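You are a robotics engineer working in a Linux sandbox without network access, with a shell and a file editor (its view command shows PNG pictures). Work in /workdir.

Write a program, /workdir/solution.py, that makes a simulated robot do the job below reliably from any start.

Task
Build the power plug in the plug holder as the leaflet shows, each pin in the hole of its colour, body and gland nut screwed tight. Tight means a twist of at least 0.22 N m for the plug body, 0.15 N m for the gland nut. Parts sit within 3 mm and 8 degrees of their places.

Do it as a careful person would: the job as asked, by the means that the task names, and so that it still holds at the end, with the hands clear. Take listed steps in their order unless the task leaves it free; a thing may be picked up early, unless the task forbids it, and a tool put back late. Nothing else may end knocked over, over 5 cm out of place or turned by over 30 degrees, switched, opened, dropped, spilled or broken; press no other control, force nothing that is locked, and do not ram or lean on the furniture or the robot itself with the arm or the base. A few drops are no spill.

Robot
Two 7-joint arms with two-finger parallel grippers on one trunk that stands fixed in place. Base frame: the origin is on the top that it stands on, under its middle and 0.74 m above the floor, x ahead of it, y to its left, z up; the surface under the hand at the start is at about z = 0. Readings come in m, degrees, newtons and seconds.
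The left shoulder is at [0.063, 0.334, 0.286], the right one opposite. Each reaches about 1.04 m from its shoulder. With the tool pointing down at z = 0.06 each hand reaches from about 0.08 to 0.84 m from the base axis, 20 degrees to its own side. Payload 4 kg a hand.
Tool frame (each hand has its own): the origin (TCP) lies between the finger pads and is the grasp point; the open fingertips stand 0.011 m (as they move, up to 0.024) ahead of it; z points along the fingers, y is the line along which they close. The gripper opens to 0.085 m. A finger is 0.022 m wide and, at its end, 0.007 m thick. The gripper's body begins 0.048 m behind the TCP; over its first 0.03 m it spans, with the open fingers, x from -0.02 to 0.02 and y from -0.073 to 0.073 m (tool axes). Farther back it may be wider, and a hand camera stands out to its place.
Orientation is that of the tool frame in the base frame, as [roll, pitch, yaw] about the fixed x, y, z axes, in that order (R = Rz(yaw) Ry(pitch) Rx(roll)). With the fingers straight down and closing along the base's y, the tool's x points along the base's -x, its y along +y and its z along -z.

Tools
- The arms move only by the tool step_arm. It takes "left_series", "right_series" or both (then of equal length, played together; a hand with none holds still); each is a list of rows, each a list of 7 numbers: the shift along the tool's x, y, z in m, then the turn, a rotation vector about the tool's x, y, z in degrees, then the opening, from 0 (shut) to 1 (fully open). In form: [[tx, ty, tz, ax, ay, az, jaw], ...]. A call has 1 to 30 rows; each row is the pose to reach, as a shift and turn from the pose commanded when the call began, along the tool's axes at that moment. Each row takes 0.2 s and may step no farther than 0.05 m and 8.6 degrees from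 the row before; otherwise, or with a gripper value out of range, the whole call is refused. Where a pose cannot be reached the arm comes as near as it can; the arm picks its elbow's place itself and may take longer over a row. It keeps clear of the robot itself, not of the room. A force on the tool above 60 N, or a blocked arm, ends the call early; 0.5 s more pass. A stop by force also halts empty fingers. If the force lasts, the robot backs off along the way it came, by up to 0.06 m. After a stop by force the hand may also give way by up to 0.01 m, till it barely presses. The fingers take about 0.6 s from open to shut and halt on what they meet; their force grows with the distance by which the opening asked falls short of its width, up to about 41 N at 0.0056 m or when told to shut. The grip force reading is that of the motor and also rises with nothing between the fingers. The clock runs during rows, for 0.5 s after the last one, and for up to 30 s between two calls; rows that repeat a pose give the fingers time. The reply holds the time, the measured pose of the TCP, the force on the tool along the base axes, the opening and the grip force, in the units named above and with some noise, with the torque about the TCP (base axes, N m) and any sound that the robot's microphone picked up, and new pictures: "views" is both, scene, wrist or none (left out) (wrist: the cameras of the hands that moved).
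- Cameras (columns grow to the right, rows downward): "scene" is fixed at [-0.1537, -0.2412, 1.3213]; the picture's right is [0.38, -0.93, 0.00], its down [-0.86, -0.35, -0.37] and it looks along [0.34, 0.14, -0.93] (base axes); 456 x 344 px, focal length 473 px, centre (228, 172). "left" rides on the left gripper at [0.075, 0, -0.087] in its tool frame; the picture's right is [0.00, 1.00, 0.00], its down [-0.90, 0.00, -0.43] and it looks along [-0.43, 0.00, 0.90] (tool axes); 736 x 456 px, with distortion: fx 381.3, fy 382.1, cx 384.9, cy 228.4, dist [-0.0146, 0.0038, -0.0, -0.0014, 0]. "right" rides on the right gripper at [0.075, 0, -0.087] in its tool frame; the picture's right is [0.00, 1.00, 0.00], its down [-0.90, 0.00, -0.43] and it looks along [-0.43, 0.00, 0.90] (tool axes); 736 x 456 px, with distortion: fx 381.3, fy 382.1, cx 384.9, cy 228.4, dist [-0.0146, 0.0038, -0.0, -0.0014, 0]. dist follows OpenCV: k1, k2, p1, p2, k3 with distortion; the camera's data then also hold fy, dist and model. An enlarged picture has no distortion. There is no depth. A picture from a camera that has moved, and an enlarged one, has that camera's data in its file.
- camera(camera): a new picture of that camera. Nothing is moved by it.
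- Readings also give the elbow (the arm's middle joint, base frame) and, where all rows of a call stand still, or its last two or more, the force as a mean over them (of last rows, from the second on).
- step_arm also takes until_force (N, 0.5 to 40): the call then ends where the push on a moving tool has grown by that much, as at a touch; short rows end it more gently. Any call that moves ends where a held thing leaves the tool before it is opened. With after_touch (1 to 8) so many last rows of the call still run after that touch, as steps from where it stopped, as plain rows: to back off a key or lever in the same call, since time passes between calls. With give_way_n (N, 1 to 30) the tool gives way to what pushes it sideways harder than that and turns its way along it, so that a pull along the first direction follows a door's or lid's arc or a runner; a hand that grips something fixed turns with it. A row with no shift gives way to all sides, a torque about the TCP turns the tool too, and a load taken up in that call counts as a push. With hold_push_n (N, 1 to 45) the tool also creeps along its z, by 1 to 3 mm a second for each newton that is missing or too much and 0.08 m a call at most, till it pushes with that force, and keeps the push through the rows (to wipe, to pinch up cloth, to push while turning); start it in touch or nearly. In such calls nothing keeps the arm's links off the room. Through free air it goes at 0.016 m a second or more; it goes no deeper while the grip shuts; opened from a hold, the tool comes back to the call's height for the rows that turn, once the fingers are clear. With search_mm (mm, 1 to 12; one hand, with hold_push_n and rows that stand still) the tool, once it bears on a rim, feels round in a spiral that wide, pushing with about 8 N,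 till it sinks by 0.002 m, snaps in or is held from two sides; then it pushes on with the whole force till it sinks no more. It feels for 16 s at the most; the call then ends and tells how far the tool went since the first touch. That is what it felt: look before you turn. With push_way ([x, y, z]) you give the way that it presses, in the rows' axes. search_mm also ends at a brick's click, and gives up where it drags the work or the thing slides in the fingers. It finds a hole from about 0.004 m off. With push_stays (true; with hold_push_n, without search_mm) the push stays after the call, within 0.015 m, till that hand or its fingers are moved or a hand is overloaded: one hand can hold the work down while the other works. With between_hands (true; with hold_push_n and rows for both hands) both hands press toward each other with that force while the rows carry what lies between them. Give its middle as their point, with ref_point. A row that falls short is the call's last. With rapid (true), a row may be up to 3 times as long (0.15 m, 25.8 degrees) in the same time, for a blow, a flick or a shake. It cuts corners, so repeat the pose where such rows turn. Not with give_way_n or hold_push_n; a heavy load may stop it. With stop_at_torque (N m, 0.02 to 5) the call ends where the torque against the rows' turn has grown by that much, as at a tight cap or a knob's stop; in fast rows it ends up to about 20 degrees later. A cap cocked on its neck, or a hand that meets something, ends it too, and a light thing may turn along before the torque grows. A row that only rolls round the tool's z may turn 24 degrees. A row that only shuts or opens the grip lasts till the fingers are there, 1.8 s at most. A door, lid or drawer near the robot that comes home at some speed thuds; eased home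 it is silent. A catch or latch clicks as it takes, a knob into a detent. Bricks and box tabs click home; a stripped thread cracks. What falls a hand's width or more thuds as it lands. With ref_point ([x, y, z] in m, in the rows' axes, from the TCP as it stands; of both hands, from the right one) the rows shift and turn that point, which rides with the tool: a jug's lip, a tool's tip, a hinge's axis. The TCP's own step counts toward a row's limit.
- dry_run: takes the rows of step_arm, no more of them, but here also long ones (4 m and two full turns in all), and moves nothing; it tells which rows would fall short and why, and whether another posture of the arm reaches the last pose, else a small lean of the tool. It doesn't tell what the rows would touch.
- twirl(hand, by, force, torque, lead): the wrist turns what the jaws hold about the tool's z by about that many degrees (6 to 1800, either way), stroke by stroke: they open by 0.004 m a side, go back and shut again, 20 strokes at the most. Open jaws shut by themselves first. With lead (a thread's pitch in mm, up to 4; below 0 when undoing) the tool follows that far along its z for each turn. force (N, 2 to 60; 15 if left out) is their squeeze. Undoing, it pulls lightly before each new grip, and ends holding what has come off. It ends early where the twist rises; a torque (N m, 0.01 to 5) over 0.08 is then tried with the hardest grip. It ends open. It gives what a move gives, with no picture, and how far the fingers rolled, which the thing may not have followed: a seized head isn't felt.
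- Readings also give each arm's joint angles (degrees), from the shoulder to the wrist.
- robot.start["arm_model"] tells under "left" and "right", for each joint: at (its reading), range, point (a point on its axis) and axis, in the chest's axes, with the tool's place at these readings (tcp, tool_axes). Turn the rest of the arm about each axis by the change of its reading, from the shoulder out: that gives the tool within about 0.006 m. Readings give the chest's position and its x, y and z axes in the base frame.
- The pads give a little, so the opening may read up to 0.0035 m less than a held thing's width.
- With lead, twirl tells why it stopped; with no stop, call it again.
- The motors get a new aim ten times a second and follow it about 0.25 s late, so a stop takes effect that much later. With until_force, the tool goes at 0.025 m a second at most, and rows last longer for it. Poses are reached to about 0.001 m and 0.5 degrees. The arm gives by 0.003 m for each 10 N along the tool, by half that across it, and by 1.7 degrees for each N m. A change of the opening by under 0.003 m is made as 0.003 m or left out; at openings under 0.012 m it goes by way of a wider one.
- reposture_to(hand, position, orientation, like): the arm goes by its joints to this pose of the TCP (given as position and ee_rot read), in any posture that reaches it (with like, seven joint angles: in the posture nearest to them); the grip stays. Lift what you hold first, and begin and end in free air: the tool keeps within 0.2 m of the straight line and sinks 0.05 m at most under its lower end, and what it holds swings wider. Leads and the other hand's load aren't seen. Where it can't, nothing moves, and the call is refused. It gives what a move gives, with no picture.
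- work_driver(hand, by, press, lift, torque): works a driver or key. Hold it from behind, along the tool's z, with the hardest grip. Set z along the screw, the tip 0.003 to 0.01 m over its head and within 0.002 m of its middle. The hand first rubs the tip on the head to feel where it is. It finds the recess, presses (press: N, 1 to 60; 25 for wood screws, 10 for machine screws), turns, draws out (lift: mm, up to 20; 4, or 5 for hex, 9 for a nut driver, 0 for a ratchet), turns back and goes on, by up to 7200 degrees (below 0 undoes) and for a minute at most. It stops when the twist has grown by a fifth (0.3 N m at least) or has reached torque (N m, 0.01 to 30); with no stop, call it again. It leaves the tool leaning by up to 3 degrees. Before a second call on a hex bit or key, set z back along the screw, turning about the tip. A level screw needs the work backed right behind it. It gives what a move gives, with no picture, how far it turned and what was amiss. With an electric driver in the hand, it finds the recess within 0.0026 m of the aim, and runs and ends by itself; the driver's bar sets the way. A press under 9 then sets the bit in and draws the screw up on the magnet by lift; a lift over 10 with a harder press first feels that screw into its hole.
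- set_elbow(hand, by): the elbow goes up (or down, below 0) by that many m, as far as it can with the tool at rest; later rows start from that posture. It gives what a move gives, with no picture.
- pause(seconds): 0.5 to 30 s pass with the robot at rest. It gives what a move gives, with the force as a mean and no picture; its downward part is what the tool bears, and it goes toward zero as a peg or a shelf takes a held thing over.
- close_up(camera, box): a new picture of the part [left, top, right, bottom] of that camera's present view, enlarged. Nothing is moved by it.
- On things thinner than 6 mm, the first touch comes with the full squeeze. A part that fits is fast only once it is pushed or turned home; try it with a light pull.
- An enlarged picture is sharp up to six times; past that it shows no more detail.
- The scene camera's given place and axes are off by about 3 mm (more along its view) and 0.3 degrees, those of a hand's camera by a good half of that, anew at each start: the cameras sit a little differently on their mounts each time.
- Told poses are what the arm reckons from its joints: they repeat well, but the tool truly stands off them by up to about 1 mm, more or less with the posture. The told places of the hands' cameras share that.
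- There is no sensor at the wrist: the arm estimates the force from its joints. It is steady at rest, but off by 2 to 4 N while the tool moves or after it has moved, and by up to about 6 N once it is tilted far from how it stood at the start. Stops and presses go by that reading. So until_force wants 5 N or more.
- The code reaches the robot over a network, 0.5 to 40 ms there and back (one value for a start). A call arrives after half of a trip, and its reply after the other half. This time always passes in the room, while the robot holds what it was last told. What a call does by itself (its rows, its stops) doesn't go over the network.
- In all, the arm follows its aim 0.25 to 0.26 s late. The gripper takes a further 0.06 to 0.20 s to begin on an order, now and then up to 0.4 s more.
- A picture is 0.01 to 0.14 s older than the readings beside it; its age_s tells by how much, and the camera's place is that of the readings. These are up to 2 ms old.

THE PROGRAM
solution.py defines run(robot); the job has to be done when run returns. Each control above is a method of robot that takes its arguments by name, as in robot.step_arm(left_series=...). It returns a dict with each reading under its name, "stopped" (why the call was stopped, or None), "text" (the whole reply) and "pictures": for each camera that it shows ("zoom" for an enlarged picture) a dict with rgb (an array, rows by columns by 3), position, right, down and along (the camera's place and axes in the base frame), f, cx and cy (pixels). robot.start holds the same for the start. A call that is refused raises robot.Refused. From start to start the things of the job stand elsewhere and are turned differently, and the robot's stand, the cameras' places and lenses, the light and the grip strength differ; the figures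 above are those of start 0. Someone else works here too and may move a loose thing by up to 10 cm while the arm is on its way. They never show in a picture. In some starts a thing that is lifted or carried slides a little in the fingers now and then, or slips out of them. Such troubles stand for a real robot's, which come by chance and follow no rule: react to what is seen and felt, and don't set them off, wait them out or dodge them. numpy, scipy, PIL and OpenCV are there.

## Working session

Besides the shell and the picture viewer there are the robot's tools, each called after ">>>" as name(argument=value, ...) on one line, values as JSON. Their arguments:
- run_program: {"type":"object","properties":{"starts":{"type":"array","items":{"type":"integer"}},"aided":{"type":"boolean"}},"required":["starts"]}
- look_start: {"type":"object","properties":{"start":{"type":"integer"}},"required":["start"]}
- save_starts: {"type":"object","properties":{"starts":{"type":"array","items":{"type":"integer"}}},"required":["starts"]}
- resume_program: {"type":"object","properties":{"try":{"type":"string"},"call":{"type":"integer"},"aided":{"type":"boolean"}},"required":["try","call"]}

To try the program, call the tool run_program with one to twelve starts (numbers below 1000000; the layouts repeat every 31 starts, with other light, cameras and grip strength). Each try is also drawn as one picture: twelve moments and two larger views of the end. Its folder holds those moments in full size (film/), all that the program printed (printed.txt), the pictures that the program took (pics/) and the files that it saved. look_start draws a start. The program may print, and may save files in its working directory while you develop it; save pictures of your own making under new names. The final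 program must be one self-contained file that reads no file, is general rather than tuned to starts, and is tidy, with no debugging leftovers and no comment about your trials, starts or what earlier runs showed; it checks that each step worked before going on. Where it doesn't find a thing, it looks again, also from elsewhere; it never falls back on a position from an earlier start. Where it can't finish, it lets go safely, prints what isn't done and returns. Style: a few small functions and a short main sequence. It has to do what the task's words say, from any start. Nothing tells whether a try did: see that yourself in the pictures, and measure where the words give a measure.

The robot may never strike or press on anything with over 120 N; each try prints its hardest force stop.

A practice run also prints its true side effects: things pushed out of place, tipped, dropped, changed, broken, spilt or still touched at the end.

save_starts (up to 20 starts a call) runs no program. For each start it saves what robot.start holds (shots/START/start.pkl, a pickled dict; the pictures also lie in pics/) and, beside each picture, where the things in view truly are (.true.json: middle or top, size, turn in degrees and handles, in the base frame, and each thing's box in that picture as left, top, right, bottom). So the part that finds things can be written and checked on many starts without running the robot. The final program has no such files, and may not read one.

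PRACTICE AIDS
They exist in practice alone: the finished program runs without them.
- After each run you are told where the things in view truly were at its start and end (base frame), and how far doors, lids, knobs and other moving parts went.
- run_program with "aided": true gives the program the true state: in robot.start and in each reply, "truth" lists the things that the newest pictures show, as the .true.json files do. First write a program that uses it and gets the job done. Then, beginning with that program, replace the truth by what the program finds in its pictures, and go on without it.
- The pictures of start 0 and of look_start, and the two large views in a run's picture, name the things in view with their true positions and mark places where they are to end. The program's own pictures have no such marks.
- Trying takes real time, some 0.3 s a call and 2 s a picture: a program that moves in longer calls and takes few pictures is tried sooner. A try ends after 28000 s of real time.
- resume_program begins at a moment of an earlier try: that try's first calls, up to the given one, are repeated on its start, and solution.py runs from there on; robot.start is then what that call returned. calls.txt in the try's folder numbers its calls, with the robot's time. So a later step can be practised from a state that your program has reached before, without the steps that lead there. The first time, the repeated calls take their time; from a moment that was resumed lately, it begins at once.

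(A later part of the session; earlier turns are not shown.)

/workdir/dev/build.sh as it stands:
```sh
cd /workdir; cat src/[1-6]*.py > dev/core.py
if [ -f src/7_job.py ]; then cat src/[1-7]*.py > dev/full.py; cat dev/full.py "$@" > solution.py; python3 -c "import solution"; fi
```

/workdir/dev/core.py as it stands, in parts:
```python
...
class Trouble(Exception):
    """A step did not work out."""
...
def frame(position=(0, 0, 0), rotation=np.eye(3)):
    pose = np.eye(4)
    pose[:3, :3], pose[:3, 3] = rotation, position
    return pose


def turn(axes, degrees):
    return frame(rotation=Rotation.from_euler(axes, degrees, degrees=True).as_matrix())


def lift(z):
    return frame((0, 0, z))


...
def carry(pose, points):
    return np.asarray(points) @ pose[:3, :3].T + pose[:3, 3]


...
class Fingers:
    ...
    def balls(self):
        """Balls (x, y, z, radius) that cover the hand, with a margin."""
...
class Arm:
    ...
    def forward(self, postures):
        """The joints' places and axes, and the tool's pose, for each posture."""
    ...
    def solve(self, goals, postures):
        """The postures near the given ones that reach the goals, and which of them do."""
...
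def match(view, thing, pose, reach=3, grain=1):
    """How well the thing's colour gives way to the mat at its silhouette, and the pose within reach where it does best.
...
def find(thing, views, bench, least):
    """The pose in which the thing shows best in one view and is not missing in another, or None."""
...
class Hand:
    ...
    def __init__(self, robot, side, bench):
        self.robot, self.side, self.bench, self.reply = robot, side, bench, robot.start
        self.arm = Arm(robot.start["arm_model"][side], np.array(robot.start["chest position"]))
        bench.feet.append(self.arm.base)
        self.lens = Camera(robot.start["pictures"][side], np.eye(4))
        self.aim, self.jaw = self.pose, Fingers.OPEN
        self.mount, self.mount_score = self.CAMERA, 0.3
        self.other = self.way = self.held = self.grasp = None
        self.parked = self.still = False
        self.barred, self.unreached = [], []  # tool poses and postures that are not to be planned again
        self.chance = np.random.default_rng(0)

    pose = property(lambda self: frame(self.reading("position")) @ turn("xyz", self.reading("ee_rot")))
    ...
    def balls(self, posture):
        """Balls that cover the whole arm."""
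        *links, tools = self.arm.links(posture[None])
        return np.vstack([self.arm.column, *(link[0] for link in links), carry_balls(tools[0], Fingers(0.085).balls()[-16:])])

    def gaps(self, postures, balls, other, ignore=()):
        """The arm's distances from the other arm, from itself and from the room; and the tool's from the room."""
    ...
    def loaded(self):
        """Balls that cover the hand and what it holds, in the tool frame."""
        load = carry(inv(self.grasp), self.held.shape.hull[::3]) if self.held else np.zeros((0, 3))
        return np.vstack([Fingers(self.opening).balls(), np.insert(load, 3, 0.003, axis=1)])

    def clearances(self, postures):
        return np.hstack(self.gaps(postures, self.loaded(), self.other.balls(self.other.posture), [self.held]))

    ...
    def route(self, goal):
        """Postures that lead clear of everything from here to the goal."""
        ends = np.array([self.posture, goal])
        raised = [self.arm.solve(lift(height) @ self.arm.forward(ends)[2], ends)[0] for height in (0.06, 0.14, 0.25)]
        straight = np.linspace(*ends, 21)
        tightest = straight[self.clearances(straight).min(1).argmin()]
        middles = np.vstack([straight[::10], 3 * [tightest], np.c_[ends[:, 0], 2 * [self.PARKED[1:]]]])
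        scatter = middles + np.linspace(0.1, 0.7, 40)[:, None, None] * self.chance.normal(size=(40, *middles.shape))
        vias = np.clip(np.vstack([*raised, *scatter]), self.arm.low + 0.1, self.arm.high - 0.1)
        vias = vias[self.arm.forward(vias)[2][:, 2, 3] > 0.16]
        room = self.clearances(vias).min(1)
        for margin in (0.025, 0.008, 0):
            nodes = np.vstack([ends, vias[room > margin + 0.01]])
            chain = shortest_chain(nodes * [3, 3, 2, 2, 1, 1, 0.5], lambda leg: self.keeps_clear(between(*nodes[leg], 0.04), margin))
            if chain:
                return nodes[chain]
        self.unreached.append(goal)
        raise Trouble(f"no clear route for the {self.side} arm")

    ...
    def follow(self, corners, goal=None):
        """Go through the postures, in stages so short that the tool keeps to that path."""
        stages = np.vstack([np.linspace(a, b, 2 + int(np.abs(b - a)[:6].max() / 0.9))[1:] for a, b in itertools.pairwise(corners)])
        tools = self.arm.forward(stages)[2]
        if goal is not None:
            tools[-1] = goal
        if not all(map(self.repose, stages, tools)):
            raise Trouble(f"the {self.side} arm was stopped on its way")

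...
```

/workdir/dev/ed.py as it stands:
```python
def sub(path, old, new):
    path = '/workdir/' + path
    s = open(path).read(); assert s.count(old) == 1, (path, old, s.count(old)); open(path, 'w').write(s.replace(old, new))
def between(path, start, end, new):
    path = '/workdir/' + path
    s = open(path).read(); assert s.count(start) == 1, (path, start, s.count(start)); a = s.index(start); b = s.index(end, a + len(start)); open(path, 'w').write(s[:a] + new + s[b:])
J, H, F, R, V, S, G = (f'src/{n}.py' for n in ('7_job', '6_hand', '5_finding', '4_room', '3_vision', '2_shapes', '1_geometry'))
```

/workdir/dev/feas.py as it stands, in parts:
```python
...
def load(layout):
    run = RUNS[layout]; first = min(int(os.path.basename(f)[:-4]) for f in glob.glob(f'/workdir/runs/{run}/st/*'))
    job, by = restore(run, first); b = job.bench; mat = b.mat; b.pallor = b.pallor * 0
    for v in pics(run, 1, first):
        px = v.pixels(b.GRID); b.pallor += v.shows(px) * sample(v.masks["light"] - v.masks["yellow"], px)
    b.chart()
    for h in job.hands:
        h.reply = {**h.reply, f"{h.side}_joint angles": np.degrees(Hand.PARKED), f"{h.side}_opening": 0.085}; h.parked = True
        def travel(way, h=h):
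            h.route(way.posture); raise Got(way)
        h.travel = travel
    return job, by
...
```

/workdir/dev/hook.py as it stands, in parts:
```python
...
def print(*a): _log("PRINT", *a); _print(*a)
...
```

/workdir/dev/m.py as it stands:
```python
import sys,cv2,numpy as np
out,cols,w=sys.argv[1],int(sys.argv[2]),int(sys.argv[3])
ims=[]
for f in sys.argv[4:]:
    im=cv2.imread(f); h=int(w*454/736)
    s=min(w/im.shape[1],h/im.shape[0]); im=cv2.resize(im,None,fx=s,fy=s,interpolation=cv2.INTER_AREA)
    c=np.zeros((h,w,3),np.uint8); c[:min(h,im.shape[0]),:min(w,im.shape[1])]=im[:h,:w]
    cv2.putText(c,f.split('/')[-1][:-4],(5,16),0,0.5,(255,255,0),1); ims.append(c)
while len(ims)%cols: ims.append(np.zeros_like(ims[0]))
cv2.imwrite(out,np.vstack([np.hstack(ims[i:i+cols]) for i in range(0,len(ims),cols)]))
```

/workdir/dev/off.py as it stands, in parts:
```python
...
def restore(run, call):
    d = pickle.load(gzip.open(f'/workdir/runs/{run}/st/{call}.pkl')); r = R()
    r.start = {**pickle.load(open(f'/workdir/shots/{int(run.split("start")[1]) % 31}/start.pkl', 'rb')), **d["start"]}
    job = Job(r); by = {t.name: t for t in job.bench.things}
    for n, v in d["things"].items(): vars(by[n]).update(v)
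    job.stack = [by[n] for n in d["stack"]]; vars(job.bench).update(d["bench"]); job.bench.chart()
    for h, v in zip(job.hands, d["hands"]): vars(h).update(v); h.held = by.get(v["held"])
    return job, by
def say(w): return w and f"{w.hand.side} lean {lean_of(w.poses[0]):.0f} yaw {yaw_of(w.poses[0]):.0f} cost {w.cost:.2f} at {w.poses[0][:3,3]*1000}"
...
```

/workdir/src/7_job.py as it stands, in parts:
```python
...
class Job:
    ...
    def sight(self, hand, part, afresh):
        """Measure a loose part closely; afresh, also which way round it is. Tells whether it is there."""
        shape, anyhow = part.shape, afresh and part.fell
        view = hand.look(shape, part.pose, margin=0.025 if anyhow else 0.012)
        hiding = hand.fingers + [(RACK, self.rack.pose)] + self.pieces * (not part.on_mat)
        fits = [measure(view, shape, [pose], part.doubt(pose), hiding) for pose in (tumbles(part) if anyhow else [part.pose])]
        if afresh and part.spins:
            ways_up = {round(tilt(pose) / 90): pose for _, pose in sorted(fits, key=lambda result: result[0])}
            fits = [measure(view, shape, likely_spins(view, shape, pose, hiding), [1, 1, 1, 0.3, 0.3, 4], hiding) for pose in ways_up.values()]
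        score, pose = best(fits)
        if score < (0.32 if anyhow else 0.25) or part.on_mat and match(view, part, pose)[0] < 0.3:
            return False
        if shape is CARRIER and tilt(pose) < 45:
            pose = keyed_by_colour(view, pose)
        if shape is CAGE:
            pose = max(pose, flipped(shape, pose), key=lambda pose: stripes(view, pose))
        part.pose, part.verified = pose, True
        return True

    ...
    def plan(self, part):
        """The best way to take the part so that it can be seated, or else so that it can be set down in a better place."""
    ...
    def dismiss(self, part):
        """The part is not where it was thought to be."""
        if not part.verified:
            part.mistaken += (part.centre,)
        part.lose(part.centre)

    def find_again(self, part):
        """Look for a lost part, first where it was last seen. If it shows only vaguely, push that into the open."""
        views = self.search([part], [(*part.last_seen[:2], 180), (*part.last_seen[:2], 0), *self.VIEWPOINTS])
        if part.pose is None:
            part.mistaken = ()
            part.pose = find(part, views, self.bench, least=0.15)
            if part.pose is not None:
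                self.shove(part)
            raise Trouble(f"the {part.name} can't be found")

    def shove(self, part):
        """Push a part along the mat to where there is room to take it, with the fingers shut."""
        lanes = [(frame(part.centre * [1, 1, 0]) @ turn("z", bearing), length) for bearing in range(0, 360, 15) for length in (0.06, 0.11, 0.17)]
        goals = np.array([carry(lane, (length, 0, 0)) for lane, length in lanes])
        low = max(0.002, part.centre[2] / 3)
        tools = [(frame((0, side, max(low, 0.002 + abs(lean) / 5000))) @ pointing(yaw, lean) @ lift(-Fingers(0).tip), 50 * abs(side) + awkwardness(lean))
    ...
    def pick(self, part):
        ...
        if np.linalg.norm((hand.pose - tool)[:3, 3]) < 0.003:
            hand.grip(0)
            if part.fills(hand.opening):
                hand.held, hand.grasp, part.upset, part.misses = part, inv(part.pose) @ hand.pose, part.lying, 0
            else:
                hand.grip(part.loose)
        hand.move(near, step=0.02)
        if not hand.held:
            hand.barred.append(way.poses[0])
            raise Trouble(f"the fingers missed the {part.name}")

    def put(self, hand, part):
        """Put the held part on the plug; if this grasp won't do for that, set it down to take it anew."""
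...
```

```bash
cd /workdir; awk '$1>895 && $1<1160' runs/052_start37/log.txt | grep -v "No look" | cut -c1-260 | head -70
```

```text
 895.6 #441 insert o102 [0.52] [ 0.  -0.   0.  -0.  -0.  -0.1] [1.1s]
 897.6 #442    travel left glide  2.0s [ 43. -17.  -7. 143.  -2.  54.  27.] off [-6. -4. -1.  2.]
 898.6 #444 sight_stack o103 [0.69] [ 0.1 -0.1  0.3  0.3  0.3  0.7] [1.2s]
 898.6 #445 check cage True tint 0.92 absent gromm 0.19 tint 0.40 o104 [0.35, 0.38, 0.24] [ 0.1 -0.2 -8.7  0.4  0.2 -0. ] [ 0.1 -0.1 -0.7  0.4  0.2 -0. ] true [139. 225. 141.] yaw 33 tilt 0 [1.5s]
 898.6 #445 STATE build_in grommet
 898.6 #445 plan grommet left lean -30 yaw -142 cost 0.77 at [ -12.21 -107.91   43.01] [1.9s]
 921.3 #450    travel left JOINTS  22.7s [ 133.   57.   46.   71.  -16.   87. -129.] off [-1. -2.  1. -1.]
 922.3 #452 sight grommet True o105 [0.91] [-0.1  0.3 -0.   0.  -0.   0. ] [  -7.7 -104.1   12.5] yaw 7.6 tilt 0 true [  -7. -104.   13.] yaw -39 tilt 0 [0.1s]
 924.3 #455 sight grommet True o106 [0.93] [ 0.1  0.2 -0.   0.  -0.  -0. ] [  -7.6 -103.9   12.4] yaw 7.6 tilt 0 true [  -7. -104.   13.] yaw -39 tilt 0 [0.1s]
 929.4 #459    travel left JOINTS grommet 0.0s [ 133.   59.   45.   81.  -17.   75. -128.] off [ 34.  29. -24.  34.]
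 929.4 #459 PRINT Trying again: no clear route for the left arm.
 929.4 #459    travel left JOINTS grommet 0.0s [ 133.   59.   45.   81.  -17.   75. -128.] off [ 128.   47.   -6. -291.]
 929.4 #459 PRINT Trying again: no clear route for the left arm.
 961.1 #460    reposture_to STOP stopped (left hand): the held thing left the tool [-4.3  3.1  4.4] z 0.0921 []
 961.1 #460    travel left JOINTS  31.7s [ 142.   58.   45.   76.   -9.   72. -125.] off [ 127.   74.  -11. -289.]
 961.1 #460 PRINT Trying again: the grommet slipped out of the fingers.
 961.1 #460 STATE find_again grommet
 961.1 #460    travel right glide  0.0s [ 47. -27. -43.  49.  71. 108. -31.] off [-108.  -49.   59.  117.]
 971.9 #461    travel left JOINTS  10.8s [ 142.   59.   45.   76.   -9.   71. -125.] off [  54.   43.   17. -218.]
 971.9 #461    travel left JOINTS  0.0s [ 142.   59.   45.   76.   -9.   71. -125.] off [ 58.  44. -33. -47.]
 971.9 #461    travel left JOINTS  0.0s [ 142.   59.   45.   76.   -9.   71. -125.] off [  77.   53.   11. -231.]
 971.9 #461    travel left JOINTS  0.0s [ 142.   59.   45.   76.   -9.   71. -125.] off [ 68.  36. -36. -59.]
 971.9 #461    travel left JOINTS  0.0s [ 142.   59.   45.   76.   -9.   71. -125.] off [ 103.   51.   10. -259.]
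 971.9 #461    travel left JOINTS  0.0s [ 142.   59.   45.   76.   -9.   71. -125.] off [138.  54. -27. -56.]
 971.9 #461    travel left JOINTS  0.0s [ 142.   59.   45.   76.   -9.   71. -125.] off [ 69.  48. -34. -45.]
 971.9 #461    travel left JOINTS  0.0s [ 142.   59.   45.   76.   -9.   71. -125.] off [103.  32. -39. -37.]
 971.9 #461    travel right glide  0.0s [ 47. -27. -43.  49.  71. 108. -31.] off [ 43. -34.  54.  38.]
 971.9 #461    travel left JOINTS  0.0s [ 142.   59.   45.   76.   -9.   71. -125.] off [ 132.   54.   18. -198.]
 971.9 #461    travel right glide  0.0s [ 47. -27. -43.  49.  71. 108. -31.] off [  37.  -34.   99. -104.]
 971.9 #461 search 0 grommet NONE true [  -4. -213.   13.] yaw -60 tilt 82  [[0.7, -0.6, -0.1], [1.1, -0.5, 1.4]] [116.9s]
 971.9 #461 PRINT Trying again: the grommet can't be found.
 971.9 #461 STATE find_again grommet
 971.9 #461    travel right glide  0.0s [ 47. -27. -43.  49.  71. 108. -31.] off [-108.  -49.   59.  117.]
 971.9 #461    travel right glide  0.0s [ 47. -27. -43.  49.  71. 108. -31.] off [ -26.  -37.   98. -133.]
 971.9 #461    travel right glide  0.0s [ 47. -27. -43.  49.  71. 108. -31.] off [ 25. -35.  63.   0.]
1010.9 #465 REFUSED left from [84.6, -19.1, -73.4, 71.5, 44.2, 79.1, -35.5] [-0.2577, 0.1142, 0.7018] to [59.0, -34.0, -90.0, 68.0, 60.0, 108.0, -45.0] [-0.151, 0.207, 0.725] other [47.0, -27.0, -43.0, 49.0, 71.0, 108.0, -31.0]
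1026.8 #471    travel right JOINTS  54.9s [ 38.  -7.  -7. 103. -19. 101. 134.] off [-1. -1. -0.  0.]
1027.8 #473 search 1 grommet [  -4. -212.   14.] tilt 90; true [  -4. -213.   13.] yaw -60 tilt 82  [[0.7, -0.6, -0.1], [1.1, -0.5, 1.4]] [31.1s]
1027.8 #473 plan grommet right lean -45 yaw -238 cost 2.93 at [ -15.31 -194.41   30.03] [0.4s]
1057.6 #477    travel right JOINTS  29.8s [ 134.   41.   20.  112.   -7.   74. -167.] off [ 0.  0. -0.  0.]
1058.6 #479 sight grommet True o108 [0.59, 0.33, 0.22, 0.21, 0.13, 0.16, 0.15, 0.14, 0.16, 0.17, 0.25, 0.57, 0.6, 0.57, 0.22, 0.18, 0.16, 0.17, 0.14, 0.16, 0.2, 0.17, 0.19, 0.18, 0.33, 0.16, 0.2, 0.19, 0.64, 0.3, 0.63, 0.34, 0.57, 0.28, 0.4, 0.24, 0.46, 0.25, 
1061.3 #482 sight grommet True o109 [0.52] [ 0.9  0.3 -0.  -0.1 -2.6 -0. ] [  -4.5 -213.    12.3] yaw 120.2 tilt 80 true [  -4. -213.   13.] yaw -60 tilt 82 [0.1s]
1061.3 #482 plan grommet left lean 15 yaw -60 cost 1.19 at [  -8.91 -205.4    31.65] [1.0s]
1089.5 #486 REFUSED right from [-132.1, 35.7, 154.9, 86.5, 61.2, 117.8, -15.1] [0.1709, -0.3837, 0.6788] to [48.0, -27.0, -43.0, 49.0, 72.0, 108.0, -31.0] [0.156, -0.304, 0.885] other [48.0, -27.0, -43.0, 49.0, 73.0, 108.0, -31.0]
1104.4 #489 SHORT [-12.8  40.2  52.7 -16.4  -6.2   0.6] time: 1104.4 left_position: [0.1559, 0.3037, 0.8846] left_ee_rot: [-169.1, -83.4, -15.0] left_ft_force: [-4.8, 2.6, 5.0] left_torque: [-0.15, 0.6, -0.27] left_opening: 0.0851 left_finger_force: 0.0 le
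1104.4 #489    travel left glide  43.1s [ 48. -27. -44.  49.  73. 108. -31.] off [ -28.    4.   20. -125.]
1104.4 #489 PRINT Trying again: the right arm was stopped on its way.
1104.4 #489 plan grommet left lean 15 yaw -60 cost 1.19 at [  -8.91 -205.4    31.65] [1.1s]
1137.4 #498    travel left JOINTS  33.0s [ 76.  42. -46.  97.  53.  55.  94.] off [ 0.  1. -0. -0.]
1138.4 #500 sight grommet True o110 [0.65, 0.23, 0.3, 0.27, 0.17, 0.14, 0.15, 0.23, 0.19, 0.16, 0.22, 0.55, 0.55, 0.54, 0.21, 0.17, 0.17, 0.23, 0.17, 0.15, 0.15, 0.14, 0.23, 0.23, 0.25, 0.21, 0.22, 0.16, 0.5, 0.26, 0.52, 0.19, 0.56, 0.21, 0.54, 0.24, 0.52, 0.2
1141.1 #503 sight grommet True o111 [0.72] [-0.5  0.2  0.4 -0.1 -1.3 -0. ] [  -3.6 -213.8   12.1] yaw 120.3 tilt 81 true [  -4. -213.   13.] yaw -60 tilt 82 [0.1s]
1151.2 #508    travel left glide grommet 4.5s [ 61.  46. -16.  97.  45.  55.  45.] off [-12. -19.  14. -12.]
1154.1 #509    let_go grommet part at [-212.1  279.1 -126.7  -23.9   87.9   23.6] [-2.  -0.9  3.8]
1156.8 #511 set_down  [0.7s]
1156.8 #511 plan grommet left lean 30 yaw 30 cost 0.54 at [326.77 -67.64  31.51] [0.7s]
1159.5 #513    travel left glide  2.7s [ 67.  42. -18.  92.  43.  68.  44.] off [-6. -9.  6. -4.]
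```

```bash
cd /workdir; awk '$1>235 && $1<760' runs/052_start57/log.txt | sed -E 's/\[(0\.[0-9]+, ){6,}[0-9., ]*\]/[..]/' | cut -c1-230 | grep -v "travel\|STATE" | head -80
```

```text
 241.2 #133    step_arm STOP stopped in row 12 (right hand): the held thing left the tool [0.8 2.2 0.4] z 0.2045 []
 241.2 #133 PRINT Trying again: the brown pin slipped out of the fingers.
 245.5 #137 sight_stack o35 [0.76] [-0.1 -0.6  0.1  0.2 -0.2  0. ] [0.4s]
 245.5 #138 check TROUBLE the brown pin doesn't show on the plug o36 [0.17, 0.16, 0.12] [ 0.4 -0.5  1.   0.9  0.2  0. ]
 245.5 #138 PRINT Trying again: the brown pin doesn't show on the plug.
 287.9 #159 search 6 brown pin [ 507. -138.    7.] tilt 90; true [283.  27.   5.] yaw -135 tilt 86  [[-0.9, 0.7, 1.8], [-0.1, -0.1, -1.9]] [4.5s]
 287.9 #159 plan brown pin None [0.1s]
 287.9 #159 plan brown pin None [0.1s]
 306.3 #167 sight brown pin False o43 [..] [ 0.  -3.5 -0.   1.2  0.4  0. ] [ 507.  -137.5    6.7] yaw -90.0 tilt 90 true [283.  27.   5.] yaw -135 tilt 86 [1.0s]
 340.3 #186 search 5 brown pin [276.  21.   7.] tilt 90; true [283.  27.   5.] yaw -135 tilt 86  [[-0.9, 0.7, 1.8], [-0.1, -0.1, -1.9]] [3.7s]
 340.3 #186 plan brown pin right lean 15 yaw -135 cost 1.62 at [254.37  -0.19  27.22] [1.9s]
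 355.4 #192 sight brown pin True o49 [..] [ 0.1 -0.8  8.6 -1.1  0.7 -0. ] [282.2  26.6   6.2] yaw 31.8 tilt 87 true [283.  27.   5.] yaw -135 tilt 86 [0.9s]
 355.4 #192 plan brown pin left lean -15 yaw -134 cost 1.34 at [262.2    5.62  27.22] [2.6s]
 372.7 #199 sight brown pin True o50 [..] [-0.4 -0.6  0.3  0.2  4.1 -0. ] [282.7  26.4   7.9] yaw 31.7 tilt 88 true [283.  27.   5.] yaw -135 tilt 86 [0.9s]
 375.7 #202 sight brown pin True o51 [0.67] [ 1.   0.3  0.  -0.1 -1.  -0. ] [282.5  26.6   6.9] yaw 46.3 tilt 87 true [283.  27.   5.] yaw -135 tilt 86 [0.1s]
 378.2 #204    step_arm STOP stopped in row 3 (left hand): until_force [-1.4  0.1  2.1] z 0.0556 []
 378.9 #205 PRINT Trying again: the fingers missed the brown pin.
 378.9 #205 plan brown pin left lean 15 yaw 46 cost 1.64 at [262.53   5.68  27.22] [2.8s]
 390.2 #210 sight brown pin True o52 [..] [ 0.   0.1 -2.   0.9  0.4 -0. ] [281.1  25.2   7.3] yaw 32.1 tilt 83 true [283.  27.   5.] yaw -135 tilt 86 [0.9s]
 393.1 #213 sight brown pin True o53 [0.86] [ 0.3 -0.2  0.8  0.3  3.1 -0. ] [281.8  25.6   7.1] yaw 46.3 tilt 87 true [283.  27.   5.] yaw -135 tilt 86 [0.1s]
 396.1 #215    step_arm STOP stopped in row 3 (left hand): until_force [-0.8  0.   3. ] z 0.0549 []
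 396.9 #216 PRINT Trying again: the fingers missed the brown pin.
 396.9 #216 plan brown pin left lean 0 yaw 46 cost 2.02 at [261.47   4.29  25.2 ] [2.8s]
 403.7 #220 sight brown pin True o54 [..] [  0.1   0.2  -1.4   1.6 -10.4  -0. ] [280.7  24.7  10.8] yaw 35.9 tilt 87 true [283.  27.   5.] yaw -135 tilt 86 [1.0s]
 406.9 #223 sight brown pin True o55 [0.67] [ 1.2 -0.2  0.1 -0.   1.7 -0. ] [280.9  24.7   9.6] yaw 46.3 tilt 89 true [283.  27.   5.] yaw -135 tilt 86 [0.1s]
 409.3 #225    step_arm STOP stopped in row 3 (left hand): until_force [1.2 1.8 2.8] z 0.0571 []
 410.1 #226 PRINT Trying again: the fingers missed the brown pin.
 410.1 #226 plan brown pin right lean 15 yaw -134 cost 2.04 at [260.17   3.01  27.22] [1.9s]
 426.4 #233 sight brown pin True o56 [..] [ 0.6  0.5  2.6 -1.3 -5.3 -0. ] [282.2  27.    7. ] yaw 60.9 tilt 87 true [283.  27.   5.] yaw -135 tilt 86 [0.9s]
 429.3 #236 sight brown pin True o57 [0.67] [ 0.7 -0.4  0.1 -0.1 -0.1 -0. ] [282.6  26.8   6.3] yaw 46.4 tilt 87 true [283.  27.   5.] yaw -135 tilt 86 [0.1s]
 431.6 #238    step_arm STOP stopped in row 2 (right hand): until_force [-0.8  2.4  0. ] z 0.0588 []
 432.4 #239 PRINT Trying again: the fingers missed the brown pin.
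 432.4 #239 plan brown pin right lean 0 yaw -134 cost 2.17 at [262.28   5.46  25.2 ] [2.7s]
 439.2 #243 sight brown pin False o58 [..] [-0.1 -2.3  5.7  2.  -2.7 -0. ] [282.6  26.8   6.3] yaw 46.4 tilt 87 true [228.  63.   5.] yaw -99 tilt 86 [1.0s]
 444.4 #246 search 1 brown pin [226.  64.   7.] tilt 90; true [228.  63.   5.] yaw -99 tilt 86  [[-0.9, 0.7, 1.8], [-0.1, -0.1, -1.9]] [0.5s]
 444.4 #246 plan brown pin right lean -30 yaw 79 cost 1.35 at [234.31 103.74  27.46] [0.9s]
 452.1 #250 sight brown pin True o60 [..] [ 0.5 -1.  -0.  -3.3 -2.8  0. ] [227.4  63.7   6.2] yaw 78.2 tilt 87 true [228.  63.   5.] yaw -99 tilt 86 [1.0s]
 455.2 #253 sight brown pin True o61 [0.63] [-0.2  0.2 -0.2  0.  -0.1 -0. ] [227.2  63.6   6.4] yaw 78.3 tilt 87 true [228.  63.   5.] yaw -99 tilt 86 [0.1s]
 465.6 #260 sight_held brown pin o62 [..] [-0.   0.1  0.3  0.   0.2 -0.1] right lean 60 yaw -225 cost 0.27 at [249.78 195.7  126.98] 0.0108 [0.3s]
 465.6 #261 sight_stack o63 [0.62] [ 0.3 -0.9  0.2  0.1  0.  -0.1] [0.3s]
 472.6 #263    let_go brown pin part at [ -0.4   0.7  23.5  -0.1   0.2 -45. ] [-1.7  1.4  0. ]
 475.1 #265 insert o64 [0.81] [-0.1  0.3 -0.  -0.   0.   0.2] [0.7s]
 479.0 #268 sight_stack o65 [0.74] [ 0.2  0.8 -0.1  0.3  0.4  0.1] [0.3s]
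 479.0 #269 check brown pin True tint 1.00 absent black 0.17 tint 1.00 o66 [0.74, 0.74, 0.22] [-0.4 -0.2 -6.8 -0.4 -0.1 -0. ] [-0.2 -0.5  0.3 -0.6  0.2  0. ] true [235. 211.  63.] yaw 8 tilt 0 [0.6s]
 479.0 #269 plan black pin left lean -0 yaw -195 cost 0.24 at [ 229.21 -186.17   96.33] [0.8s]
 495.2 #277 sight black pin True o67 [0.8] [ 0.2  0.2 -0.6 -0.   0.1 -0. ] [ 229.5 -186.1   47. ] yaw -0.2 tilt 0 true [ 230. -186.   48.] yaw -180 tilt 0 [0.1s]
 497.3 #280 sight black pin True o68 [0.79] [ 0.   0.4 -0.4 -0.  -0.  -0. ] [ 229.5 -185.7   46.7] yaw -0.2 tilt 0 true [ 230. -186.   48.] yaw -180 tilt 0 [0.1s]
 508.9 #287 sight_held black pin o69 [..] [-0.2  0.6  0.1 -0.2  0.2  0. ] left lean 0 yaw -150 cost 0.83 at [251.23 216.84 130.59] 0.0105 [0.3s]
 508.9 #288 sight_stack o70 [0.76] [-1.   0.5 -0.6  0.1  0.   0. ] [0.4s]
 515.5 #290    let_go black pin part at [  -0.4    0.2   19.4   -0.1   -0.1 -135. ] [ 0.1 -0.3 -0.3]
 518.0 #292 insert o71 [0.88] [-0.1  0.   0.1 -0.  -0.  -0.5] [0.8s]
 532.8 #300 sight_stack o72 [0.69] [ 0.6  0.2  0.3 -0.4 -0.5 -0.1] [0.4s]
 532.8 #301 check black pin True tint 1.00 absent grey  0.30 tint 1.00 o73 [0.82, 0.8, 0.28] [-0.  -0.1  0.2 -0.5  0.1 -0. ] [-0.1 -0.4  0.2 -0.5  0.1 -0. ] true [253. 217.  63.] yaw -135 tilt 0 [0.9s]
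 532.8 #301 plan grey pin right lean -0 yaw -120 cost 0.54 at [229.71 -72.17  96.24] [0.9s]
 537.5 #304 sight grey pin True o74 [0.76] [-0.8 -0.1 -0.1  0.1  0.1 -0. ] [229.  -72.3  47.4] yaw -0.2 tilt 0 true [230. -72.  48.] yaw -180 tilt 0 [0.1s]
 539.6 #307 sight grey pin True o75 [0.76] [ 0.3  0.1 -0.1  0.   0.  -0. ] [229.2 -72.2  47.4] yaw -0.2 tilt 0 true [230. -72.  48.] yaw -180 tilt 0 [0.1s]
 550.3 #314 sight_held grey pin o76 [..] [-1.  -0.2  0.  -0.1  0.7  0. ] right lean -0 yaw -90 cost 0.10 at [252.03 234.06 130.13] 0.0108 [0.3s]
 550.3 #315 sight_stack o77 [0.69] [ 0.3  0.  -0.4  0.2 -0.1 -0. ] [0.5s]
 557.0 #317    let_go grey pin part at [   0.1    0.4   17.7    0.     0.1 -150. ] [ 1.3  1.9 -1.4]
 559.5 #319 insert o78 [0.86] [-0.2  0.1  0.1  0.   0.  -1.1] [0.9s]
 561.5 #322 sight_stack o79 [0.77] [-0.1 -0.   0.3 -0.1  0.2  0.2] [0.5s]
 561.5 #323 check grey pin True tint 1.00 absent blue  0.17 tint 1.00 o80 [0.79, 0.78, 0.2] [ 0.  -0.3  0.4 -0.6 -0.1  0. ] [ 0.1 -0.7  0.4 -0.6 -0.1  0. ] true [252. 235.  63.] yaw -150 tilt 0 [0.9s]
 561.5 #323 plan blue pin right lean -0 yaw -120 cost 0.83 at [ 229.54 -110.17   96.27] [0.8s]
 566.4 #326 sight blue pin True o81 [0.8] [-0.4 -0.2 -0.3  0.   0.1 -0. ] [ 229.3 -110.4   47.3] yaw -0.2 tilt 0 true [ 230. -110.   48.] yaw -180 tilt 0 [0.1s]
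 568.6 #329 sight blue pin True o82 [0.77] [ 0.1 -0.2 -0.3  0.   0.  -0. ] [ 229.3 -110.6   47. ] yaw -0.2 tilt 0 true [ 230. -110.   48.] yaw -180 tilt 0 [0.1s]
 580.5 #336 sight_held blue pin o83 [..] [-0.5 -0.5 -0.2 -0.   0.3  0. ] right lean 0 yaw -75 cost 0.14 at [234.81 239.01 130.01] 0.0108 [0.4s]
 580.5 #337 sight_stack o84 [0.72] [-0.4  0.  -0.2  0.1  0.  -0. ] [0.7s]
 587.6 #339    let_go blue pin part at [  -0.4    0.2   18.8    0.    -0.2 -135.1] [-1.4  1.1  0.9]
 590.3 #341 insert o85 [0.84] [ 0.   0.1  0.1 -0.  -0.  -0.8] [1.2s]
 592.6 #344 sight_stack o86 [0.76] [ 0.6 -0.1  0.2 -0.1 -0.1 -0. ] [0.6s]
 592.6 #345 check blue pin True tint 1.00 absent retai 0.31 tint 0.17 o87 [0.81, 0.8, 0.47] [-0.3 -0.4  0.5 -0.5 -0.   0. ] [-0.3 -0.8  0.5 -0.5 -0.   0. ] true [236. 240.  63.] yaw -135 tilt 0 [0.9s]
 592.6 #345 plan retainer right lean -15 yaw -60 cost 0.98 at [230.68 437.86  25.75] [0.6s]
 597.0 #348 sight retainer True o88 [0.58, 0.93, 0.93, 0.93] [-0.   0.   0.   0.1  0.  -2.4] [230.2 437.    6. ] yaw -174.6 tilt 0 true [231. 437.   6.] yaw 41 tilt 0 [0.5s]
 597.0 #348 plan retainer right lean -15 yaw -61 cost 0.90 at [229.51 438.16  25.72] [0.7s]
 600.1 #351 sight retainer True o89 [0.93, 0.93, 0.93, 0.93] [-0. -0.  0. -0. -0. -0.] [230.4 436.9   6.2] yaw -30.6 tilt 0 true [231. 437.   6.] yaw 41 tilt 0 [0.6s]
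 602.7 #354 sight retainer True o90 [0.91] [ 0.   0.2 -0.1  0.   0.  -0. ] [230.5 437.    6.1] yaw -30.6 tilt 0 true [231. 437.   6.] yaw 41 tilt 0 [0.1s]
 612.5 #361 sight_held retainer o91 [..] [ 0.4  0.7 -3.3 -0.1 -0.4  0.2] right lean -15 yaw 6 cost 0.16 at [238.27 225.4  110.37] 0.048 [0.3s]
 612.5 #362 sight_stack o92 [0.75] [-0.8 -0.5 -0.4  0.3  0.2 -0.1] [0.6s]
 617.2 #364    let_go retainer part at [  -0.3    0.     1.2   -0.3   -0.3 -144.8] [-2.6 -0.3  8.2]
 619.8 #366 insert o93 [0.8] [-0.   0.2  0.1 -0.  -0.  -0.7] [1.0s]
```

```bash
cd /workdir; awk '$1>365 && $1<470' runs/052_start34/log.txt | sed -E 's/\[(0\.[0-9]+, ){6,}[0-9., ]*\]/[..]/' | cut -c1-230 | head -30; grep -h "travel" runs/05[12]*/log.txt | awk -F'off' '{n=split($2,a,/[][ ]+/); m=0; for(i=1;i<=n;i++){v=a[i]<0?-a[i]:a[i]; if(v>m)m=v}; if(m>100) print}' | grep -v " 0.0s" | cut -c1-150; python3 dev/m.py dev/a.png 2 600 runs/052_start57/o051*.jpg runs/052_start57/o052*.jpg runs/052_start60/o106*.jpg runs/052_start34/o077*.jpg
```

```text
 371.6 #254 press_home True  ring [290.  75.  61.] yaw 113 tilt 0 [1.1s]
 371.6 #254 STATE build_in body
 371.6 #254 plan body left lean 0 yaw -208 cost 0.30 at [440.57  21.86  40.65] [4.5s]
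 380.4 #256    travel left glide  8.8s [ 50.  33.  17.  90. -10.  59.  -2.] off [ 1.  1. -0.  0.]
 381.4 #258 sight body True o76 [0.63] [-0.   1.  -0.6 -0.5  0.4  0. ] [450.7  17.6  29.5] yaw -27.6 tilt 90 true [451.  18.  30.] yaw -117 tilt 90 [0.1s]
 383.5 #261 sight body True o77 [0.64] [-0.2 -0.1 -0.  -0.   0.2 -0. ] [450.7  17.5  29.7] yaw -27.6 tilt 91 true [451.  18.  30.] yaw -117 tilt 90 [0.1s]
 387.9 #263    step_arm STOP stopped in row 12 (left hand): until_force [-0.9 -0.4  0.8] z 0.05 []
 389.1 #264 PRINT Trying again: the fingers missed the body.
 389.1 #264 plan body right lean 0 yaw -208 cost 0.24 at [440.46  22.83  40.97] [4.4s]
 406.1 #269    travel right JOINTS  17.0s [ 41.  35.  -3.  84.   2.  61. -72.] off [ 0. -0.  0. -0.]
 407.1 #271 sight body False o78 [0.12] [-0.1 -2.4 -0.5  4.5  0.2 -0. ] [450.7  17.5  29.7] yaw -27.6 tilt 91 true [393. -33.  29.] yaw -126 tilt 109 [0.1s]
 407.1 #271 STATE find_again body
 409.7 #272    travel right glide  2.6s [ 52.  15.  -6.  80.  23.  73. -61.] off [-5. -6.  1. -1.]
 410.7 #274 search 1 body [395. -33.  29.] tilt 90; true [393. -33.  29.] yaw -126 tilt 109  [[-0.4, 1.3, 0.7], [2.7, -0.3, -0.9]] [0.6s]
 410.7 #274 plan body right lean 30 yaw -122 cost 0.13 at [390.8  -39.47  43.58] [1.5s]
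 417.1 #275    travel right JOINTS  6.4s [46. 52. -1. 60.  7. 97. 11.] off [-0. -1.  1. -1.]
 418.2 #277 sight body True o80 [..] [-0.2  1.5 -1.3 -2.7  5.5  0. ] [393.  -32.9  29.2] yaw 51.7 tilt 109 true [393. -33.  29.] yaw -126 tilt 109 [1.8s]
 418.2 #277 plan body left lean -60 yaw 59 cost 0.39 at [394.14 -31.05  43.99] [0.9s]
 440.5 #285    travel left JOINTS  22.3s [  6.  52.  -4.  94. -53.  75. 145.] off [-2. -3.  2. -1.]
 441.5 #287 sight body True o81 [..] [ 0.  -0.1  0.7  3.5 12.4  0. ] [393.5 -32.4  29.3] yaw 66.4 tilt 108 true [393. -33.  29.] yaw -126 tilt 109 [1.7s]
 445.2 #290 sight body True o82 [0.86] [ 0.3 -0.1 -0.3 -0.1  0.  -0. ] [393.4 -32.7  29. ] yaw 59.2 tilt 108 true [393. -33.  29.] yaw -126 tilt 109 [0.1s]
 457.7 #296    travel left glide body 5.9s [ 33.  31.  34. 122. -56.  79. -21.] off [28. 37. -8. 11.]
 458.7 #298 sight_held body o83 [..] [-1.7  0.2 -1.  -0.  -5.7  0. ] left lean 48 yaw -121 cost 0.20 at [297.75  87.21 107.31] 0.0588 [0.5s]
 458.7 #299 sight_stack o84 [0.65] [-0.1  0.1  0.7 -0.1  0.4  0. ] [0.7s]
 465.8 #301    step_arm STOP stopped in row 20 (left hand): until_force [ 0.5  2.1 -1.2] z 0.1085 []
 465.8 #301    let_go body part at [ 0.3  0.1  0.5  0.  -0.3 59.8] [ 0.5  2.1 -1.2]
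 468.4 #303 insert o85 [0.54] [ 0.3  0.9  0.2 -0.   0.  -0.1] [1.4s]
 289.7 #111    travel right glide  40.4s [ 48. -27. -43.  49.  72. 110. -32.] off [ -43.  -18.   54. -104.]
 622.6 #301    travel right glide  0.7s [  77.   54.   -5.   94.  108.   28. -132.] off [  24.   -8.  149. -261.]
 647.9 #317    travel right glide  4.8s [ 42.  60. -46.  71.  35.  76.  21.] off [  -7.  -46.   82. -108.]
 162.4 #79     travel right glide  2.6s [ 70.  74. -20.  21.  22.  84.  43.] off [ -1. -17.  35. 113.]
 479.0 #284    travel left JOINTS  35.9s [ 48. -27. -43.  50.  72. 110. -32.] off [-109.  -43.   48.  -49.]
 176.9 #88     travel left JOINTS  4.7s [-55.  35.  -1. 125.  18.  70.   1.] off [-101.    1.   29.   12.]
 261.9 #163    travel left glide  1.4s [ 47.  22.  20. 129. -72.  28. -70.] off [  88.   52.  -50. -212.]
 961.1 #460    travel left JOINTS  31.7s [ 142.   58.   45.   76.   -9.   72. -125.] off [ 127.   74.  -11. -289.]
 971.9 #461    travel left JOINTS  10.8s [ 142.   59.   45.   76.   -9.   71. -125.] off [  54.   43.   17. -218.]
1104.4 #489    travel left glide  43.1s [ 48. -27. -44.  49.  73. 108. -31.] off [ -28.    4.   20. -125.]
 896.4 #479    travel left glide  7.4s [146. -34.  56. 105.   2.  94.  86.] off [106.  63.  21. -47.]
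 960.5 #509    travel left glide  7.3s [145. -32.  57. 105.   2.  94.  88.] off [105.  63.  20. -46.]
 145.9 #80     travel right glide  1.7s [ 51.  47. -22.  78.  19.  58.  13.] off [  -6.  -24.   20. -113.]
```

View /workdir/dev/a.png

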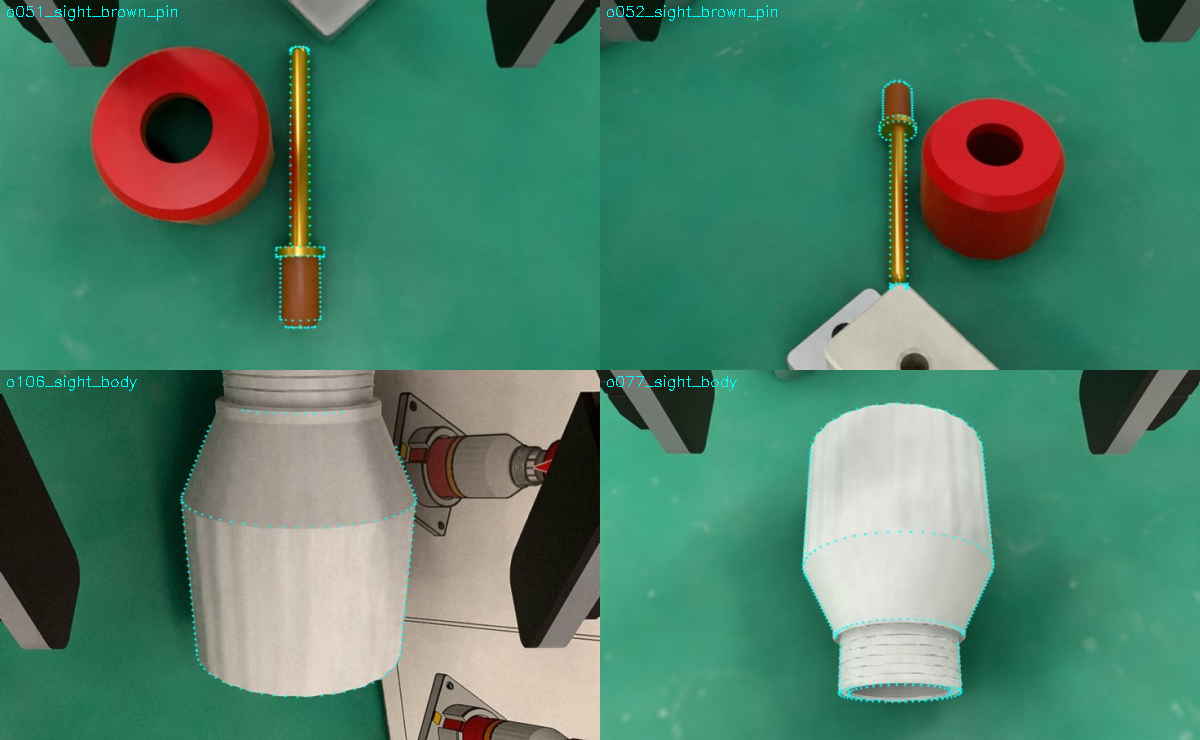

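```bash
cd /workdir/dev; python3 - <<'EOF'
from ed import *
sub(H, """        self.barred, self.unreached = [], []  # tool poses and postures that are not to be planned again
""", """        self.barred, self.unreached = [], []  # tool poses and postures that are not to be planned again
        self.trail = [self.PARKED]  # the postures by which it came here
""")
sub(H, "nodes = np.vstack([ends, vias[room > margin + 0.01]])", "nodes = np.vstack([ends, self.trail[-8:], vias[room > margin + 0.01]])")
sub(H, """        tools = self.arm.forward(stages)[2]
        if goal is not None:""", """        tools = self.arm.forward(stages)[2]
        self.trail.extend(corners)
        if goal is not None:""")
sub(J, "if score < (0.32 if anyhow else 0.25) or part.on_mat and match(view, part, pose)[0] < 0.3:",
       "if score < (0.32 if anyhow else 0.25) or score < 0.55 and part.on_mat and match(view, part, pose)[0] < 0.3:")
sub(J, """            raise Trouble(f"the {part.name} can't be found")

    def shove""", """            raise Trouble(f"the {part.name} can't be found")
        for other in self.parts[self.parts.index(part) + 1:]:  # they may have been shifted as well
            pose = None if other.is_pin else find(other, views, self.bench, least=0.6)
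            if pose is not None and np.linalg.norm(carry(pose, (0, 0, other.shape.height / 2)) - other.centre) > 0.008:
                other.pose, other.fell = pose, True

    def shove""")
sub(J, """            hand.barred.append(way.poses[0])
            raise Trouble(f"the fingers missed""", """            hand.barred.append(way.poses[0])
            if part.on_mat:
                self.dismiss(part)
            raise Trouble(f"the fingers missed""")
EOF
cd ..; sh dev/build.sh dev/hook.py; cd dev; cat > t17.py <<'EOF'
from off import *
import time
job, by = restore("052_start37", 445)
L, Rr = job.hands
def put(h, q, o=0.085):
    h.reply = {**h.reply, f"{h.side}_joint angles": np.array(q, float), f"{h.side}_opening": o}
put(Rr, np.degrees(Hand.PARKED)); Rr.parked = True
put(L, [43, -17, -7, 143, -2, 54, 27])
goal = np.radians([134, 57, 48, 71, -17, 87, -128])
for k in range(3):
    t = time.time()
    try: r = L.route(goal); print(np.degrees(r).round(), time.time() - t)
    except Trouble as e: print(e)
L.trail.extend(r)
put(L, [133, 59, 45, 81, -17, 75, -128], 0.027); print(L.clearances(L.posture[None]).min(), L.clearances(L.posture[None]).argmin())
for g in (Hand.PARKED, np.radians([5, 30, -2, 120, 0, 70, 160])):
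  for k in range(2):
    t = time.time()
    try: r = L.route(g); print(np.degrees(r).round(), time.time() - t)
    except Trouble as e: print(e)
EOF
python3 t17.py
```

```text
no clear route for the left arm
no clear route for the left arm
no clear route for the left armTraceback (most recent call last):
  File "/workdir/dev/t17.py", line 14, in <module>
    L.trail.extend(r)
                   ^
NameError: name 'r' is not defined. Did you mean: 'R'?
```

```bash
cd /workdir/dev; cat > t17.py <<'EOF'
from off import *
import time
job, by = restore("052_start37", 445)
L, Rr = job.hands
def put(h, q, o=0.085):
    h.reply = {**h.reply, f"{h.side}_joint angles": np.array(q, float), f"{h.side}_opening": o}
put(Rr, np.degrees(Hand.PARKED)); Rr.parked = True
put(L, [43, -17, -7, 143, -2, 54, 27])
w = job.plan(by["grommet"]); print(say(w), np.degrees(w.posture).round()); goal = w.posture
def show(P):
    a, t = L.gaps(P, L.loaded(), L.other.balls(L.other.posture), [L.held])
    print((np.c_[a[:, :2], a[:, 2:].min(1), a[:, 2:].argmin(1) / 1000, t.min(1), t.argmin(1) / 1000, L.arm.forward(P)[2][:, :3, 3]].round(3) * 1000).astype(int))
show(np.linspace(L.posture, goal, 11))
for h in (0.06, 0.14, 0.25):
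    show(L.arm.solve(lift(h) @ L.arm.forward(goal[None])[2], goal[None])[0])
EOF
python3 t17.py
```

```text
left lean -30 yaw -142 cost 0.77 at [ -12.21 -107.91   43.01] [ 134.   57.   48.   71.  -17.   87. -128.]
[[ 373   17  214   18   41   20  139  226  193]
 [ 347   61  197   18   48   17  144  187  206]
 [ 314  103  179   18   62   18  147  147  213]
 [ 276  134  160    6   82   18  148  107  214]
 [ 229  157  131    6   94    1  143   66  209]
 [ 183  184  107    6   80    1  133   26  199]
 [ 141  207   91    9   66    0  116  -13  186]
 [  90  225   31    8   53   30   91  -50  171]
 [  49  231  -35    8   17   30   57  -83  156]
 [  47  226  -48    8   25   30   13 -110  141]
 [  69  220   25    8   54   25  -40 -129  126]]
[[  57  202    9    8   65   36  -40 -129  186]]
[[  51  174  -11    8   59   25  -40 -129  266]]
[[  42  146  -47    8   94   33  -39 -184  368]]
```

```bash
cd /workdir/dev; python3 - <<'EOF'
from ed import *
between(R, "    MAST = [", "    SLOPE", """    MAST = [(np.eye(4), (0, 0, 0.052, 0, 0.05)), (np.eye(4), (0, 0, 0.035, 0, 0.1)),
            (frame((-0.02, 0, 0)), (0.093, 0.028, 0, 0.085, 0.11)), (frame((-0.12, 0, 0)), (0.04, 0.09, 0.06, 0.8, 1.1)),
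            (lift(0.1) @ turn("y", -10.5) @ frame((-0.3, 0, 0)), (0.3, 0, 0.026, 0, 0.75))]  # no arm reaches round its back
""")
EOF
cd ..; sh dev/build.sh dev/hook.py; cd dev;  (python3 feas.py h0 > f0.txt 2>&1 &) ; timeout 570 python3 feas.py h1 > f1.txt 2>&1; sleep 5; cat f0.txt f1.txt
```

```text
0 [] 27s
2 [] 28s
4 [] 29s
6 [] 50s
8 [] 23s
10 [] 23s
12 [] 29s
14 [] 28s
16 [] 22s
18 [] 24s
20 [] 21s
22 [] 20s
24 [] 31s
26 [] 22s
1 [] 23s
3 [] 34s
5 [] 25s
7 [] 28s
9 [] 33s
11 [] 30s
13 [] 18s
15 [] 24s
17 [] 23s
19 [] 26s
21 [] 23s
23 [] 21s
25 ['body:cok'] 18s
27 [] 31s
29 [] 39s
```

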